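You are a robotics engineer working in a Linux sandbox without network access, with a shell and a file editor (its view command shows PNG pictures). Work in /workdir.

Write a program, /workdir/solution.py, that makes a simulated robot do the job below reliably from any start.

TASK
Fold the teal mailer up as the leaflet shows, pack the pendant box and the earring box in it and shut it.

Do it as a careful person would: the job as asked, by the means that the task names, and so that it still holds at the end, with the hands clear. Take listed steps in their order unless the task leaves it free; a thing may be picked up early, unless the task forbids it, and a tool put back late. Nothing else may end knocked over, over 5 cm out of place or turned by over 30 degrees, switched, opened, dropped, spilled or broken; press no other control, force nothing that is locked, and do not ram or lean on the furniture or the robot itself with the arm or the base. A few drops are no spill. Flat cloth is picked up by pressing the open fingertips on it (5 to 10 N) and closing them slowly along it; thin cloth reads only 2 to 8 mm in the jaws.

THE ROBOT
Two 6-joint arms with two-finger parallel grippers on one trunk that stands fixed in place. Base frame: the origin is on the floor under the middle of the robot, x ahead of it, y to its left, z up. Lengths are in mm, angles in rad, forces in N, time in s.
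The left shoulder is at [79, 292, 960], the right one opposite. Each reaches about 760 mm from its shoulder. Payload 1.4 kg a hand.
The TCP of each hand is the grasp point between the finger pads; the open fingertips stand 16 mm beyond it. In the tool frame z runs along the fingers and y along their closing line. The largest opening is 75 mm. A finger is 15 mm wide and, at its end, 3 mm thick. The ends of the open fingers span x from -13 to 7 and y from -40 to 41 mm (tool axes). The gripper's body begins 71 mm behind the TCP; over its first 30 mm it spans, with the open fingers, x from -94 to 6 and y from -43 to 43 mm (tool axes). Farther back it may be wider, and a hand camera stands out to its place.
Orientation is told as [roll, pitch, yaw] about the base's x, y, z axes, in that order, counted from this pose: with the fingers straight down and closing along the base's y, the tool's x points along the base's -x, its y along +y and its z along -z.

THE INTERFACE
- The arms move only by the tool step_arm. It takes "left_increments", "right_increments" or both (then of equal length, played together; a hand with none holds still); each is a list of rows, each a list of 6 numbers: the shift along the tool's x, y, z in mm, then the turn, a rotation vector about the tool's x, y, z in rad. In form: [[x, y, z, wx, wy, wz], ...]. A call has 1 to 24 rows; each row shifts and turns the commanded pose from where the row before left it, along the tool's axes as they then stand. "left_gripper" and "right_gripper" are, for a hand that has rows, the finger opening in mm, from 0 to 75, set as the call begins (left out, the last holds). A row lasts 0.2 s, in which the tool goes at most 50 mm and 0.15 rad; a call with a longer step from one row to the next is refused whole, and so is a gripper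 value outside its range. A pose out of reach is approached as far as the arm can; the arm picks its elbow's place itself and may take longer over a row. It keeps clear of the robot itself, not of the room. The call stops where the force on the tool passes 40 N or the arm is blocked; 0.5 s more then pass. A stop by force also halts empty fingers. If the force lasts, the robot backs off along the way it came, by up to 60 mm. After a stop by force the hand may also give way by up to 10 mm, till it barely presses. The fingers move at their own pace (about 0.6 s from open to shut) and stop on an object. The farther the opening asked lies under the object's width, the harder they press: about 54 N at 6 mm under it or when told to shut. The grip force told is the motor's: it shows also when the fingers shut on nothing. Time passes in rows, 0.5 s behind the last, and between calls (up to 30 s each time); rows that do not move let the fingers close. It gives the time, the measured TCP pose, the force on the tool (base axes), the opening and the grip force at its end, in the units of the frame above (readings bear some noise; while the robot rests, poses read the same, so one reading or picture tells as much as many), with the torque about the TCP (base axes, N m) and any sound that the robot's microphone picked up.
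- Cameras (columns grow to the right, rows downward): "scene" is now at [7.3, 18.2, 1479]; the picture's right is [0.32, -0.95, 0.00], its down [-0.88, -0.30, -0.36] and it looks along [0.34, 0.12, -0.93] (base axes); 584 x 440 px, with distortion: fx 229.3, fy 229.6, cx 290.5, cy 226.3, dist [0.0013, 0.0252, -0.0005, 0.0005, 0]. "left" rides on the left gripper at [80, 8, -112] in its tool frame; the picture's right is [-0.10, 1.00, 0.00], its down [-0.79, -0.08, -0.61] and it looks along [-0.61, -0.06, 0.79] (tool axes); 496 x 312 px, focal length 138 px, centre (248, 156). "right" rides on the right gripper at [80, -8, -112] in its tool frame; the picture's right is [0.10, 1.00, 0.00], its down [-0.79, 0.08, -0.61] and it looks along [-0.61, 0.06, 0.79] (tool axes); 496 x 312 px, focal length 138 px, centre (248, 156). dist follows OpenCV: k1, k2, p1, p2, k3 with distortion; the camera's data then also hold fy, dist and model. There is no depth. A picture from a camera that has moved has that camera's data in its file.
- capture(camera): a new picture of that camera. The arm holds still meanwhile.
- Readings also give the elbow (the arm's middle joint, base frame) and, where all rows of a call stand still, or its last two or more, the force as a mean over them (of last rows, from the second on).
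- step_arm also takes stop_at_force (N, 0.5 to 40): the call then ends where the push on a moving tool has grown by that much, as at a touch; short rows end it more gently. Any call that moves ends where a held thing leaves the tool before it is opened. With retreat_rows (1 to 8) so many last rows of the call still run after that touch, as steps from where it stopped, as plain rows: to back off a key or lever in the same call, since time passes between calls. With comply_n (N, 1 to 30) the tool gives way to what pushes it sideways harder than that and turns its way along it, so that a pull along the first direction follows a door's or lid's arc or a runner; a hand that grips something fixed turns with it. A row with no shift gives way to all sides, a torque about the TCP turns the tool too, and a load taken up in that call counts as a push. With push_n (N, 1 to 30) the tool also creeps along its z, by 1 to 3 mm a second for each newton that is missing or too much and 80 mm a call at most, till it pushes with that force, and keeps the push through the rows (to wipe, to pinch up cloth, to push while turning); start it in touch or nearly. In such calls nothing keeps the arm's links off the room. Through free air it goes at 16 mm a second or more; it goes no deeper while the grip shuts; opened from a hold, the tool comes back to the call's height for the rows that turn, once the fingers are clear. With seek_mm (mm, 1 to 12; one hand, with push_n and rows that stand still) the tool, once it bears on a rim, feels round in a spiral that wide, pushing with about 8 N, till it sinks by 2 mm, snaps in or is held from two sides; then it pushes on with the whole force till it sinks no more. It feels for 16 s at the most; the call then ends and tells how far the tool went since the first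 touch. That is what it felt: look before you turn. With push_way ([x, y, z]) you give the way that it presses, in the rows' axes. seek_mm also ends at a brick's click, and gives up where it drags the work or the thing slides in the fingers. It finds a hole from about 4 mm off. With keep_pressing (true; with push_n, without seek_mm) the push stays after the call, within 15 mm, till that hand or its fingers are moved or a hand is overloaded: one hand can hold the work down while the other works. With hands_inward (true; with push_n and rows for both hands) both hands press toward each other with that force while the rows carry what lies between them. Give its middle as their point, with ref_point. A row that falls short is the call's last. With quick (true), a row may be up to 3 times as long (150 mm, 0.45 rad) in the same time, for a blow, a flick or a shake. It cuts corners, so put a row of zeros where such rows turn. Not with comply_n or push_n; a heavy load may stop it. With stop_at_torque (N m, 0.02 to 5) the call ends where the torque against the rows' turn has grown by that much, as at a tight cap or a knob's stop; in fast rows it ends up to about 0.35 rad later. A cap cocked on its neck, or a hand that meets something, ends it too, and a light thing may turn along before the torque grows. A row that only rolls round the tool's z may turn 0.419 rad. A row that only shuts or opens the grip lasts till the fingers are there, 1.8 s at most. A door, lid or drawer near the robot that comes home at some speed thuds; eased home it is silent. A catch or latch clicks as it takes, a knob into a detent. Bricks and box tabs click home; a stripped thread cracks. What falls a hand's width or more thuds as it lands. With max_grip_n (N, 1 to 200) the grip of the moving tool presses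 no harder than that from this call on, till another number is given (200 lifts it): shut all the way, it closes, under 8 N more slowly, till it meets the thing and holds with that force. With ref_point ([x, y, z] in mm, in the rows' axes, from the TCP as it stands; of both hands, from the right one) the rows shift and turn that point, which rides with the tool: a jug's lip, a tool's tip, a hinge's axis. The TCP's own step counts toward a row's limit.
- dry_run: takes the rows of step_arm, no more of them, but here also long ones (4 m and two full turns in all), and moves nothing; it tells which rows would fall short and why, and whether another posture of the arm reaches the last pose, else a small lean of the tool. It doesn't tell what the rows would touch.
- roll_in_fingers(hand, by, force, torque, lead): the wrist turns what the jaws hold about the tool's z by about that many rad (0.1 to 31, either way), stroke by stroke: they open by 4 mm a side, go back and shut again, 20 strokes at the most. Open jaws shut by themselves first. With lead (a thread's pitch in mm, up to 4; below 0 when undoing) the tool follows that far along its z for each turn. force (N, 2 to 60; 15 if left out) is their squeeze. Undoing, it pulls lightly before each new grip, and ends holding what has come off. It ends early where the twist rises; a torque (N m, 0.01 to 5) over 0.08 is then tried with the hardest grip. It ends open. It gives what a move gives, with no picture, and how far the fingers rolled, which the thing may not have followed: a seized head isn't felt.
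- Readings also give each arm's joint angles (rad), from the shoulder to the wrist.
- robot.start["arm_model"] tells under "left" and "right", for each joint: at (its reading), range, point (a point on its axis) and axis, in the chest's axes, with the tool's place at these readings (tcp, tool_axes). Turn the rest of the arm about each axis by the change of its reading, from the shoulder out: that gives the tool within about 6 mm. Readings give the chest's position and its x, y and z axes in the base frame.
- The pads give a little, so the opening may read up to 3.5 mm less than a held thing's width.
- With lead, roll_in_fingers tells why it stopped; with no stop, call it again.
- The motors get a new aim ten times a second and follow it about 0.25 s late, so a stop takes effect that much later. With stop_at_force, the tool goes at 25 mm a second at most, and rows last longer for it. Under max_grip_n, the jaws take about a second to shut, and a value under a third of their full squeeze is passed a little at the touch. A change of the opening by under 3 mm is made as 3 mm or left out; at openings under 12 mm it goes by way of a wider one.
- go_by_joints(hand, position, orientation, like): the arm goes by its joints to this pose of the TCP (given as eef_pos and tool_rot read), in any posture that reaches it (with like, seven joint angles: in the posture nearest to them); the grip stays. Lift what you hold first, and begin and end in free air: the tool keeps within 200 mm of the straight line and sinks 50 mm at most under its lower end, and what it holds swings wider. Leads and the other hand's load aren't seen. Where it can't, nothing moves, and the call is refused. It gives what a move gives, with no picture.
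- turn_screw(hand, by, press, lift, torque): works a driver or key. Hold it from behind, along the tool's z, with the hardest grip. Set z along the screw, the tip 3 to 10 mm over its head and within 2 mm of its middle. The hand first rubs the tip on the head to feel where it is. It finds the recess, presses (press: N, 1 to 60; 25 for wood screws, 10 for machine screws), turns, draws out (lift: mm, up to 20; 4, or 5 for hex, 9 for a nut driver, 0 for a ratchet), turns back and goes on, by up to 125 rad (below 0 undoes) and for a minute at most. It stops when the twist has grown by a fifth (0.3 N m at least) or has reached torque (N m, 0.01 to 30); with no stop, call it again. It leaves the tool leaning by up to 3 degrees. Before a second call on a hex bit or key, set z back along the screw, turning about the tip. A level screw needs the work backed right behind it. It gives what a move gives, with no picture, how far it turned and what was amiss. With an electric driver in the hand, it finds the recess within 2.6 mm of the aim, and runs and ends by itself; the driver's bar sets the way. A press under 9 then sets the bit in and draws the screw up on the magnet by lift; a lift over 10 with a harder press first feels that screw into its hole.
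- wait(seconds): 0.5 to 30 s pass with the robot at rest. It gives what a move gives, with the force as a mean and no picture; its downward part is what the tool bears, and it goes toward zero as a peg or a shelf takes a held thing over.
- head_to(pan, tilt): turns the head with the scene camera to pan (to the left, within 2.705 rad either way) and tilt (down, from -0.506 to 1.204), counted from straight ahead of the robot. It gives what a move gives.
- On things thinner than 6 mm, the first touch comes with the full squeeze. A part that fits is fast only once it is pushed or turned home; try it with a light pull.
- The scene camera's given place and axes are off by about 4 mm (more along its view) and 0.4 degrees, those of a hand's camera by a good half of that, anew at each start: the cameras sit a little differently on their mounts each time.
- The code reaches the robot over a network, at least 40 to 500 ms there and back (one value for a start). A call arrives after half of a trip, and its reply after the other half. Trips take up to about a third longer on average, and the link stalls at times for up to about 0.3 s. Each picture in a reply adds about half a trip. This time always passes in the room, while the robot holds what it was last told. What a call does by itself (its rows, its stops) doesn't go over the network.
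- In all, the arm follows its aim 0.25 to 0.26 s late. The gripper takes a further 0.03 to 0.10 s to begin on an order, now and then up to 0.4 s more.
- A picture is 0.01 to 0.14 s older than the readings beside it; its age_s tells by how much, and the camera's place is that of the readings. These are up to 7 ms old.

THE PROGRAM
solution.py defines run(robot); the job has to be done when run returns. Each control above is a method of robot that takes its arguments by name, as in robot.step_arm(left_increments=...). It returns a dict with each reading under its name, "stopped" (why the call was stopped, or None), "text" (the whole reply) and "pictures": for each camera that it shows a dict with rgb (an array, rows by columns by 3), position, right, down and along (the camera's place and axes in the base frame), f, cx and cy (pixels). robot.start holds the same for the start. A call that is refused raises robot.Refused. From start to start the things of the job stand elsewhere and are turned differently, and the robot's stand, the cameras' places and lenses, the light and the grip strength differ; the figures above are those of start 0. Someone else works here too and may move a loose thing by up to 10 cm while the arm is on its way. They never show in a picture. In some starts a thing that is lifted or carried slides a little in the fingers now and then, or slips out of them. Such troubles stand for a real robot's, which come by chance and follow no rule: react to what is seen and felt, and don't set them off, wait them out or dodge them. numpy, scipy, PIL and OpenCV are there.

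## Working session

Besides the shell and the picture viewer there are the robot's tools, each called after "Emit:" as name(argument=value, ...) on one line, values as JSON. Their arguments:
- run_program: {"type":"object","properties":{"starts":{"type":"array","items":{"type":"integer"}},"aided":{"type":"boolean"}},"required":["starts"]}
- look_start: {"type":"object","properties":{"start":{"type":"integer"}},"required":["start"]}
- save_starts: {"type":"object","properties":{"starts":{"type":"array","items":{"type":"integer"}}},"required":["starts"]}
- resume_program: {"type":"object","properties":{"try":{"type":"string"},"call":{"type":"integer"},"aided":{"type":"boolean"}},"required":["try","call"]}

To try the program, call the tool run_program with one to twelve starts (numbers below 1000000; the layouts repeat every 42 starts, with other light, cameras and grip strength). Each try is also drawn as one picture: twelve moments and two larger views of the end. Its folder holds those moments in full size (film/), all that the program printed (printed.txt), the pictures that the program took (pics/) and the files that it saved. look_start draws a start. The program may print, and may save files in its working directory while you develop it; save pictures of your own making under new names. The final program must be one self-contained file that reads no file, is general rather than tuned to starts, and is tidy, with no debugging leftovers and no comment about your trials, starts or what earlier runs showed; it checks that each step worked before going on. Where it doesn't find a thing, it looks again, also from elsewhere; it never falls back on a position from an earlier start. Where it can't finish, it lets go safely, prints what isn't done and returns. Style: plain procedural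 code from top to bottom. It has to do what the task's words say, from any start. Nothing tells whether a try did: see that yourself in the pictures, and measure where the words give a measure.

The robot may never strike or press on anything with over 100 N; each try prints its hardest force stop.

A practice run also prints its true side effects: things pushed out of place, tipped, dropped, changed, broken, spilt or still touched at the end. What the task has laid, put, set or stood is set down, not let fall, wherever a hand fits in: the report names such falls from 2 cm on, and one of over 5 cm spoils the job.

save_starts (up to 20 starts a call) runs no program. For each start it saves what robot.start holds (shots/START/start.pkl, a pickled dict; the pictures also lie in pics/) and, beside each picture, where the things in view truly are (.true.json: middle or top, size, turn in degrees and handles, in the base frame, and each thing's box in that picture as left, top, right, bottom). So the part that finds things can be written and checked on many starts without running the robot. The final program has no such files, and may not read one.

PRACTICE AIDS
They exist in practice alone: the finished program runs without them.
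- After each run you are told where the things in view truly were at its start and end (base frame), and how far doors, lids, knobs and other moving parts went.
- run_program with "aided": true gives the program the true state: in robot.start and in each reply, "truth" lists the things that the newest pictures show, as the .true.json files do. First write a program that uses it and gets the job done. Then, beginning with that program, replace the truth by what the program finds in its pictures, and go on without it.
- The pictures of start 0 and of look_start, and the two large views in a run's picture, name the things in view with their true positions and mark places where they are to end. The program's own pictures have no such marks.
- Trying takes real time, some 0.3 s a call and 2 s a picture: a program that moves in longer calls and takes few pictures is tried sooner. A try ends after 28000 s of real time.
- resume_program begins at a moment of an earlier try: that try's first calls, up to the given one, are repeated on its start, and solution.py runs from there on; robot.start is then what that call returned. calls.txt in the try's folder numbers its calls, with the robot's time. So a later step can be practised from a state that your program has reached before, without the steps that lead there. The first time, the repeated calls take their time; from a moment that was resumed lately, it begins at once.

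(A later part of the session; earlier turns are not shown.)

```bash
cd /workdir && cat ops.py
```

```text
from vision import *


# ---------------------------------------------------------------- holding and sliding the card

FINGERTIP = np.array([(x, y, 0) for x in (-6, 6) for y in (-2.6, 2.6)])
ELASTIC = 14.5  # degrees that a crease bends before it takes a set
SET = 0.625  # the share of a further bend that stays


def look(*loose):
    estimate(pictures(), loose)
    report(loose)


def lead(R, direction):
    """How far the fingertips stand out from their middle in this direction."""
    return (FINGERTIP @ np.swapaxes(R[..., :3, :3], -1, -2) * np.asarray(direction)[..., None, :]).sum(-1).max(-1)


def set_after(bent):
    """Where a crease comes to rest after it was bent so far."""
    return SET * (bent - ELASTIC)


def pause(seconds):
    drive({hand: S['aim'][hand] for hand in HANDS}, rest=int(5 * seconds))


def home(hand):
    return pose(stance(-35 * SIDE[hand]), [300, 320 * SIDE[hand], 970])


def let_go(hand):
    """Take a holding hand off the card."""
    if S['hold'].pop(hand, None):
        move(hand, S['goal'][hand][0], speed=20)
        move(hand, shift(0, 0, 14) @ S['goal'][hand][0] @ shift(0, 0, -20), speed=25)


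def park(hand):
    let_go(hand)
    if np.linalg.norm((S['goal'][hand][0] - home(hand))[:3, 3]) > 5:
        travel(hand, home(hand))


def approach(hand, path, opening):
    """Bring a hand to the start of a path; the other goes home if it is idle and stands in the way."""
    let_go(hand)
    if other(hand) not in S['hold'] and arm_gap(hand, joints_for(hand, path), S['q'][other(hand)]).min() < 30:
        park(other(hand))
    travel(hand, path[0], opening)


def overlook(hand, point, away=130, unlike=()):
    """Point the open hand at a place, in a stance unlike those given."""
    R = stances(2500, 50)
    paths = pose(R, point - away * R[:, :3, 2])[:, None]
    cost = sum((3 * np.exp(np.trace(T[:3, :3].T @ R[:, :3, :3], axis1=1, axis2=2) - 2) for T in unlike), 2 * R[:, 2, 2])
    approach(hand, paths[rate(hand, paths, 75, None, cost, S['q'][other(hand)], ()).argmax()], 75)
    return where(hand)


def lying():
    """The panels that lie flat on the table."""
    return [name for name, frame in zip(NAMES, panels(shape({'tilt': 0}))) if frame[2, 2] > 0.996 and frame[2, 3] < TABLE + 8]


def pin_paths(figures, shapes):
    """The shut fingers come down on a spot of the flat card and stay on it through these shapes."""
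    R = stance(*figures.T[:3])
    spots = np.c_[figures[:, 3:], 2 * CARD + lead(R, [0, 0, -1])]
    contact = np.stack([pose(R, apply(frame, spots)) for frame in mailer(shapes)], 1)
    return np.concatenate([shift(0, 0, 14) @ contact[:, :1] @ shift(0, 0, -15), contact], 1)


def plan_pin(hand, spots, shapes, beside=None, apart=None):
    """The best way to pin the card within spots (low, high), clear of these shapes and of the other arm's joints meanwhile."""
    shapes, flat = np.vstack([shape(), shapes]), lying()
    beside = None if beside is None else np.vstack([beside[:1], beside[:1], beside])

    def judge(figures):
        paths, spot = pin_paths(figures, shapes), np.c_[figures[:, 3:], 0 * figures[:, 0]]
        inside = np.max([depth_in(name, apply(inv(FLAT[INDEX[name]]), spot)) for name in flat], 0)
        cost = 0.04 * figures[:, 2] + np.maximum(13 - inside, 0) + np.maximum(20 - inland(paths[..., :3, 3]).min(1), 0)
        if apart is None:
            cost += 0.04 * np.abs(figures[:, 3:] - np.mean(spots, 0)).sum(1)
        else:
            cost += 0.15 * np.maximum(200 - np.linalg.norm(figures[:, 3:] - apart, axis=1), 0)
        return rate(hand, paths, 0, np.vstack([shape(), shapes]), cost, beside, flat)

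    figures, mark = search([-270, -270, 0, *spots[0]], [180, 180, 70, *spots[1]], judge, 1000, 7)
    return mark, figures


def pin(hand, figures, force):
    """Pin the card with the shut fingers."""
    approach(hand, pin_paths(figures[None], shape()[None])[0], 0)
    look()
    contact = pin_paths(figures[None], shape()[None])[0, 1]
    settle(hand, shift(0, 0, 6) @ contact, within=2.5, tries=1)
    move(hand, [contact] * 3, [[0, 0, 0], [0, 0, -3], [0, 0, -force]], speed=8)
    S['hold'][hand] = 'pin'
    S['x'][19:22] = 0
    debug('pin', hand, described(contact), described(where(hand)), S['reply'][hand + '_force'])


def toward(target, count=5, start=None):
    x = np.linspace(S['x'][:3] if start is None else start, target, count, axis=-2)
    return shape({'x': x[..., 0], 'y': x[..., 1], 'yaw': x[..., 2]})


def way_to(target, count=150):
    """A place to pass on the way to target (x, y, yaw), such that the card keeps off other things, and the room that leaves."""
    start = S['x'][:3]
    vias = start + RANDOM.uniform(0, 1, (count, 1)) * (target - start) + RANDOM.normal(0, [35, 35, 10], (count, 3))
    vias[0] = (start + target) / 2
    runs = np.concatenate([toward(vias), toward(target, start=vias)], 1)
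    gone = np.cumsum(np.linalg.norm(np.diff(runs[..., :3], axis=1) * [1, 1, 3], axis=2), 1)
    free = (card_room(runs[:, 1:]) - np.minimum(card_room(shape()) + 0.2 * gone, 25)).min(1)
    best = np.argmax(np.minimum(free, 0) - 0.05 * gone[:, -1])
    return vias[best], free[best]


def slide(target, weight=8):
    """Slide the card to another place (x, y, yaw) under both hands."""
    target = np.array(target, float)
    via, free = way_to(target)
    run, anywhere = np.vstack([toward(via, 3), toward(target, 3, via)[1:]]), ((-150, -105), (150, 205))
    first, right = plan_pin('right', anywhere, run, apart=(-70, 40))
    second, left = plan_pin('left', anywhere, run, joints_for('right', pin_paths(right[None], run)[0, 1:]), right[3:])
    debug('slide', target, via, free, first, second)
    let_go('left')
    pin('right', right, weight)
    pin('left', left, weight)
    for place in (via, target, target, target):
        paths = {}
        for hand in HANDS:
            track = apply(mailer(toward(place)) @ inv(mailer()), where(hand)[:3, 3])
            track[:, 2] = S['goal'][hand][0][2, 3]
            pull = 0.4 * weight * unit(np.gradient(track, axis=0)) - [0, 0, weight]
            paths[hand] = aim_along(hand, pose(S['goal'][hand][0], track), pull)
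        drive(paths, speed=14)
        S['x'][:3] = place
        look('x', 'y', 'yaw')
        if np.linalg.norm((S['x'][:3] - target) * [1, 1, 3]) < 15:
            break
    for hand in HANDS:
        S['goal'][hand] = pose(S['goal'][hand][0], [*where(hand)[:2, 3], S['goal'][hand][0][2, 3]]), S['goal'][hand][1]
        let_go(hand)


# ---------------------------------------------------------------- lifting a flat flap

# For each flap that is lifted by a lever: how far out its edge lies, and the stretches of that edge where it may be gripped.
EDGES = {'front wall': (62.5, [(-74, -26), (26, 74)]), 'left lid wing': (54, [(-11, -4)]),
         'left inner wall': (67.7, [(-36, -27), (27, 36)]), 'right inner wall': (67.7, [(-36, -27), (27, 36)])}


def raised(name):
    """The angle of a flap; a wall top and its inner wall count as one."""
    return angle(name) + (angle(name.replace('inner wall', 'wall top')) if 'inner' in name else 0)


def lever_paths(name, figures):
    """The open hand comes down astride a flap and rolls over its inner fingertip. Gives the paths and the flap's angles."""
    length, stretches = EDGES[name]
    hinged = name.replace('inner wall', 'wall top')
    F, first, span = panel(hinged, shape({hinged: 0, 'tilt': 0})), max(raised(name), 0), min(length + 11.5, 74)
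    along, way, pitch, late, to = figures.T
    along, way = np.interp(along, np.sort(np.r_[0:len(stretches), 1:len(stretches) + 1]), np.ravel(stretches)), np.sign(way)
    bent = np.radians(np.linspace(first, to, 7, axis=1))
    x, z = length * np.cos(bent) + CARD * np.sin(bent) + span - length, length * np.sin(bent) - CARD * np.cos(bent) - CARD
    roll = np.degrees(np.arctan2(z, x) - np.clip(z[:, :1] - 4, 0, 9) / span)
    pitch = pitch[:, None] + (late - pitch)[:, None] * np.linspace(0, 1, 7) ** 2
    inner = F @ shift(length - span, along[:, None], CARD + 6 * np.abs(np.sin(np.radians(pitch))))
    arc = inner @ turn(1, -roll) @ shift(np.hypot(x, z) / 2) @ turn(0, pitch) @ stance(90 * way)[:, None]
    outer = shift(0, -way * span / 2, 0)
    touch = arc[:, 0] @ outer @ turn(0, -4 * way) @ inv(outer)
    landing = shift(*(7 * F[:3, 0])) @ touch
    return np.concatenate([np.stack([shift(0, 0, 25) @ landing, landing, touch], 1), arc], 1), outer[:, :3, 3], np.degrees(bent)


def plan_lever(hand, name):
    first = max(raised(name), 0)
    most = 50 if first < 6 else 75

    def judge(figures):
        paths, outer, bent = lever_paths(name, figures)
        along, way, pitch, late, to = figures.T
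        cost = 0.3 * np.abs(pitch) + 0.1 * np.abs(late) + 0.3 * (most - to) + np.abs(along % 1 - 0.5)
        cost += np.maximum(14 - inland((paths[:, 1] @ shift(*outer.T))[:, :3, 3]), 0)
        shapes = shape({name: bent[np.argmax(to), [0, 0, 0, *range(7)]] - first + angle(name), 'tilt': 0})
        return rate(hand, paths, 2 * abs(outer[0, 1]) + 1, shapes, cost)

    figures, mark = search((0, -1, -6, -30, min(first + 30, 60)), (len(EDGES[name][1]), 1, 6, 30, most), judge, 300, 5)
    return mark, hand, figures


def lever(name, hand, figures, weight=25):
    """Lift a flat flap with one hand: one fingertip pins the card down inside the crease,
    the other grips the flap's edge, and the hand rolls over the first."""
    path, outer, bent = (part[0] for part in lever_paths(name, figures[None]))
    span, down = 2 * abs(outer[1]), np.array([0, 0, -weight])
    approach(hand, path, span + 1)
    look()
    path, outer, bent = (part[0] for part in lever_paths(name, figures[None]))
    above, landing, touch, arc = *path[:3], path[3:]
    inward, flat = unit((touch - landing)[:3, 3]), bent[0] < 6
    debug('lever', hand, name, bent[-1], described(arc[0]), described(arc[-1]))
    settle(hand, shift(0, 0, 7) @ landing, within=2, tries=1)
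    loads = [bearing(touch, outer, np.multiply(force, flat)) for force in ([0, 0, 0], [0, 0, -5], inward * 2 - [0, 0, 4])]
    move(hand, [landing, landing, shift(*(2 * inward)) @ touch], loads, speed=5)
    off = (where(hand) - touch)[:3, 3]
    debug('touch', off, described(where(hand)), S['reply'][hand + '_force'])
    arc = shift(*(off * [1, 1, 0] - 2 * inward)) @ arc
    move(hand, arc[0], bearing(arc[0], -outer * (0.3 if flat else 1), down), speed=6)
    move(hand, arc[0], bearing(arc[0], -outer * (0.9 if flat else 1), down), grip=span - 15, max_grip_n=14 if flat else 9, speed=1, rest=2)
    debug('gripped', S['reply'][hand + '_width'], S['reply'][hand + '_grasp_force'], described(where(hand)))
    loads = np.array([bearing(T, -outer, down) for T in arc])
    move(hand, arc[1], loads[1], speed=1.5)
    move(hand, arc[2:], loads[2:], speed=7, rest=8, max_grip_n=12 if flat else 9)
    debug('rolled', S['reply'][hand + '_width'], described(where(hand)), described(arc[-1]))
    peek(hand, name)
    rest = max(set_after(bent[-1] - 8), bent[0])
    back = np.arange(5, np.abs(bent - rest - 5).argmin() - 1, -1)
    move(hand, arc[back], loads[back], speed=7)
    move(hand, arc[back[-1]], loads[back[-1]] / 2, grip=span + 1, max_grip_n=200)
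    here = shift(0, 0, 14) @ arc[back[-1]]
    move(hand, [here, shift(0, 0, 10) @ here @ shift(0, 0, -30)], speed=8)
    S['x'][SLOT[name]] += rest - bent[0]
    look(name)


def lift(name, least):
    for _ in range(6):
        if raised(name) > least:
            return
        mark, hand, figures = max((plan_lever(hand, name) for hand in HANDS), key=lambda plan: plan[0])
        debug('mark', mark)
        if mark < -15:
            raise Trouble('no hand can reach the ' + name)
        lever(name, hand, figures)
    raise Trouble('the %s does not come up' % name)


# ---------------------------------------------------------------- bending creases by pushing
# A job tells the panel to push, the spots on the flat blank where to push it and where to pin the mailer meanwhile,
# the run of the creases' angles (the first is the one to be set) and the force that they take.

def spun(R, vectors):
    """Stances turned about the room's axes by rotation vectors in degrees."""
    turns = Rotation.from_rotvec(np.radians(vectors).reshape(-1, 3)).as_matrix().reshape(vectors.shape[:-1] + (3, 3))
    return pose(turns @ R[..., :3, :3], np.zeros(3))


def push_paths(job, figures):
    """Paths that lead the shut fingers against a panel's outer face through the job's shapes, from a place clear of it.
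    Also gives how much nearer than their tips the fingers come to the panel farther back."""
    name, f = job['panel'], figures[:, None]
    frames = panel(name, shape(job['bends']))
    t = np.linspace(0, 1, len(frames))[:, None]
    spin = np.degrees(Rotation.from_matrix(frames[1:, :3, :3] @ np.swapaxes(frames[:-1, :3, :3], 1, 2)).as_rotvec())
    spin = np.cumsum(np.vstack([np.zeros(3), spin]), 0)
    R = spun(stance(f[..., 0], f[..., 1], f[..., 2]), f[..., 3:4] * spin + f[..., 4:7] * t + f[..., 7:10] * 4 * t * (1 - t))
    spots = apply(inv(FLAT[INDEX[name]]), np.c_[figures[:, 10:12], 0 * figures[:, 0]])[:, None] - t * [job.get('drag', 0), 0, 0]
    local = inv(frames) @ pose(R, (frames @ shift(spots[..., 0], spots[..., 1]))[..., :3, 3])
    balls = hand_balls(0)[:42]
    centres = apply(local, balls[:, :3])
    outside = np.maximum(-depth_in(name, centres), 0) * (np.arange(len(balls)) >= 6)
    depth = np.where(outside < balls[:, 3], centres[..., 2] + CARD + np.sqrt(np.maximum(balls[:, 3] ** 2 - outside ** 2, 0)), 0)
    paths = frames @ shift(0, 0, -depth.max(-1)) @ local
    entry = mailer()[:3, :3] @ job['entry'] if 'entry' in job else -12 * frames[0, :3, 2]
    paths = np.concatenate([shift(*entry) @ paths[:, :1], paths], 1)
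    sunk = np.maximum(TABLE + 2 + lead(paths, [0, 0, -1]) - paths[..., 2, 3], 0)
    paths[..., 2, 3] += sunk
    return paths, np.maximum((depth - 0.1 * balls[:, 2]).max(-1) - depth[..., :6].max(-1), sunk[:, 1:])


def plan_push(hand, job, beside=None, seed=None):
    """The best way for the shut fingers to do a job."""
    shapes = np.vstack([shape({'tilt': 0}), shape(job['bends'])])
    low, high = np.sort(job['spots'], 0)

    def judge(figures):
        paths, flank = push_paths(job, figures)
        cost = 0.6 * np.maximum(flank.max(1) - job.get('flank', 6), 0) + 0.01 * np.abs(figures[:, 4:10]).sum(1)
        cost += 0.03 * np.abs(figures[:, 10:] - (low + high) / 2).sum(1)
        return rate(hand, paths, 0, shapes, cost, beside, family(job['panel']))

    figures, mark = search([-270, -270, 0, 0, *[-40] * 3, *[-20] * 3, *low], [180, 180, 88, 1, *[40] * 3, *[20] * 3, *high], judge, 2500, 12, seed)
    return mark, figures


def plan_fold(hand, job):
    """A push by this hand and a pin by the other that keep clear of each other."""
    def pinning(figures):
        beside = joints_for(hand, push_paths(job, figures[None])[0][0, 1:])
        return max((plan_pin(other(hand), spots, shape(job['bends']), beside) for spots in job['pins']), key=lambda plan: plan[0])

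    mark, figures = plan_push(hand, job)
    held, holder = pinning(figures)
    if held < min(mark, 5):
        mark, figures = plan_push(hand, job, joints_for(other(hand), pin_paths(holder[None], shape()[None])[0, 1]), figures)
        held, holder = pinning(figures)
    debug('plan', hand, job['panel'], 'push %.1f pin %.1f' % (mark, held))
    return min(mark, held), hand, holder, figures


def push(hand, make_job, figures):
    """Bend creases with the shut fingers on a panel, and let them come back to rest."""
    approach(hand, push_paths(make_job(), figures[None])[0][0], 0)
    look()
    job = make_job()
    entry, *path = push_paths(job, figures[None])[0][0]
    path, normals = np.array(path), panel(job['panel'], shape(job['bends']))[:, :3, 2]
    crease, bent = next(iter(job['bends'].items()))
    rest = max(set_after(bent[-1]), angle(crease))
    debug('push', hand, described(entry), described(path[0]), described(path[len(path) // 2]), described(path[-1]))
    settle(hand, entry, within=2.5, tries=2)
    for steps in np.array_split(np.arange(len(bent)), 3):
        move(hand, path[steps], job['force'] * normals[steps] * (steps[:, None] > 0), speed=10)
        debug('pushed', int(bent[steps[-1]]), described(where(hand)))
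        peek(hand, crease)
    pause(job.get('hold', 2))
    steps = np.arange(len(bent) - 2, max(np.searchsorted(bent, rest - 4) - 2, -1), -1)
    move(hand, path[steps], job['force'] * normals[steps] * np.maximum(bent[steps, None] - rest, 0) / (bent[-1] - rest), speed=10)
    move(hand, shift(*(-6 * normals[steps[-1]])) @ path[steps[-1]] @ shift(0, 0, -15), speed=20)
    S['x'][SLOT[crease]] = rest
    look(crease)


def fold(hands, make_job):
    """One hand pins the mailer, the other does the job."""
    mark, hand, holder, figures = max((plan_fold(hand, make_job()) for hand in hands), key=lambda plan: plan[0])
    if mark < -25:
        raise Trouble('the hands cannot fold the ' + make_job()['panel'])
    let_go(hand)
    pin(other(hand), holder, 23)
    push(hand, make_job, plan_push(hand, make_job(), S['q'][other(hand)], figures)[1])


def run_to(crease, most, least=0, count=8):
    return {crease: np.linspace(max(angle(crease), least), most, count), 'tilt': np.zeros(count)}


def riding(name, count=8):
    """The angles of a flap that rides on the fingers while they scoop under it."""
    return {name: np.linspace(max(angle(name), 42), max(angle(name), 30), count)}


def scoop_job():
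    return dict(panel='lid', bends=run_to('back wall', 108, 4) | riding('left lid wing'), spots=[(-98, 162), (-92, 176)], force=1.3,
                entry=(-52, 0, 0), pins=[((-60, -30), (40, 10))])


def back_job(most=145):
    return dict(panel='lid', bends=run_to('back wall', most), spots=[(-66, 134), (30, 156)], force=1.3, pins=[((100, -40), (150, 30))])


def front_job(most=138):
    return dict(panel='front wall', bends=run_to('front wall', most, 28), spots=[(-70, -106), (70, -97)], force=2.3, drag=10,
                entry=(0, -30, -2) if angle('front wall') < 45 else (0, -12, -4),
                pins=[((60, -10), (130, 30)), ((-130, -10), (-60, 30)), ((-60, 15), (60, 38))])


def ear_job(name, most=138):
    x, y = -SIDE[name.split()[0]], 1 if 'back' in name else -1
    return dict(panel=name, bends=run_to(name, most), spots=[(120 * x, 67 * y), (127 * x, 76 * y)], force=1.0, flank=1,
                pins=[((-50 - 20 * x, -35), (50 - 20 * x, 25))])


def side_job(side, most=98):
    x, outer = -SIDE[side], side + ' outer wall'
    job = dict(panel=outer, force=2.0, pins=[((-35 - 35 * x, -35), (35 - 35 * x, 25))])
    if angle(outer) > 30:
        return job | dict(bends=run_to(outer, most), spots=[(136 * x, -25), (144 * x, 25)])
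    return job | dict(bends=run_to(outer, most, 5) | riding(side + ' inner wall'), spots=[(172 * x, -25), (177 * x, 25)], drag=32, entry=(62 * x, 0, 0))


# ---------------------------------------------------------------- rolling a side wall

BITE = np.array([60, 60, 60, 60, 50, 45, 36, 25, 12])


def bite_paths(side, figures):
    """The open fingers lay the inner wall over with one tip and come down astride the outer wall. Also gives the card's shapes."""
    x = -SIDE[side]
    outer, top, inner = (side + name for name in (' outer wall', ' wall top', ' inner wall'))
    shapes = shape({outer: np.maximum([0, 0, 75, *[90] * 6], min(angle(outer), 90)), top: np.maximum([0, 0, 8, 14, 25, 35, 50, 70, 90], angle(top)),
                    inner: np.maximum([0, 0, 28, 45, 65, 80, 90, 90, 90], min(angle(inner), 90))})
    way, ahead, y, swing, roll = figures.T[:, :, None]
    early = np.array([1, 1, 1, 1, 0.6, 0.3, 0, 0, 0])
    R = mailer() @ turn(1, x * roll * early) @ turn(2, swing * early) @ turn(0, ahead) @ stance(90 * np.sign(way))
    tips = (panel(inner, shapes) @ shift(40, x * y, -np.array([16, 5, 5, 4, 3, 3, 2, 2, 2])))[..., :3, 3]
    return pose(R, tips - R[..., :3, 1] * np.sign(way)[..., None] * x * BITE[:, None] / 2), shapes


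def plan_bite(hand, side, beside=None):
    def judge(figures):
        paths, shapes = bite_paths(side, figures)
        cost = 0.1 * np.abs(figures[:, 1:] - [10, 0, 0, 38]).sum(1)
        touching = family(side + ' outer wall') + [side + ' front ear', side + ' back ear']
        return np.min([rate(hand, paths[:, part], BITE[part[-1]], shapes[part], cost, beside, touching) for part in ([0, 2, 3], [4, 5], [6, 7])], 0)

    figures, mark = search([-1, -30, -22, -20, 25], [1, 45, 22, 20, 50], judge, 300, 5)
    return mark, hand, figures


def bite(side):
    mark, hand, figures = max((plan_bite(hand, side) for hand in HANDS), key=lambda plan: plan[0])
    paths, shapes = bite_paths(side, figures[None])
    x = -SIDE[side]
    held, holder = plan_pin(other(hand), ((-35 - 35 * x, -35), (35 - 35 * x, 25)), shapes, joints_for(hand, paths[0]))
    debug('bite', hand, 'mark %.1f pin %.1f' % (mark, held), figures)
    let_go(hand)
    pin(other(hand), holder, 23)
    approach(hand, paths[0], BITE[0])
    look()
    path = bite_paths(side, figures[None])[0][0]
    settle(hand, path[0], within=2.5, tries=1)
    for T, opening in zip(path[1:], BITE[1:]):
        move(hand, T, speed=8, grip=opening, max_grip_n=12)
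        debug('biting', S['reply'][hand + '_width'], described(where(hand)), described(T))
        peek(hand, side + ' inner wall')
    for force in (12, 30):
        move(hand, path[-1], grip=0, max_grip_n=force, rest=2)
        debug('squeezed', S['reply'][hand + '_width'], S['reply'][hand + '_grasp_force'], described(where(hand)), S['reply'][hand + '_force'])
        peek(hand, side + ' inner wall')
    move(hand, path[-1], grip=26, max_grip_n=200)
    peek(hand, side + ' inner wall')
    move(hand, path[-1] @ shift(0, 0, -70), speed=10)
    S['x'][[SLOT[name] for name in family(side + ' outer wall')]] = 90
    look(*family(side + ' outer wall'))


def survey():
    """Find the flat blank, and learn from it where the hands and their cameras truly are."""
    views = [prepare(name, S['robot'].start['pictures'][name]) for name in ('left', 'right', 'scene')]
    S['x'] = locate(views, S['x'], np.array([260, 300, 180]))
    estimate(views, ())
    report(())
    seen = {hand: [] for hand in HANDS}
    for k, spot in enumerate((60, 0, 90)):
        for hand in HANDS:
            seen[hand].append(overlook(hand, apply(mailer(), [-SIDE[hand] * spot, 30 * SIDE[hand], 0]), 170 - 35 * k, seen[hand]))
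        views = pictures()
        for view in views[:2] if k == 0 else ():
            part, S['x'][part], S['P'][np.ix_(part, part)], weight = seat_camera(view)
            debug('seat', S['x'][part], weight)
        estimate(views, ())
        report(())
```

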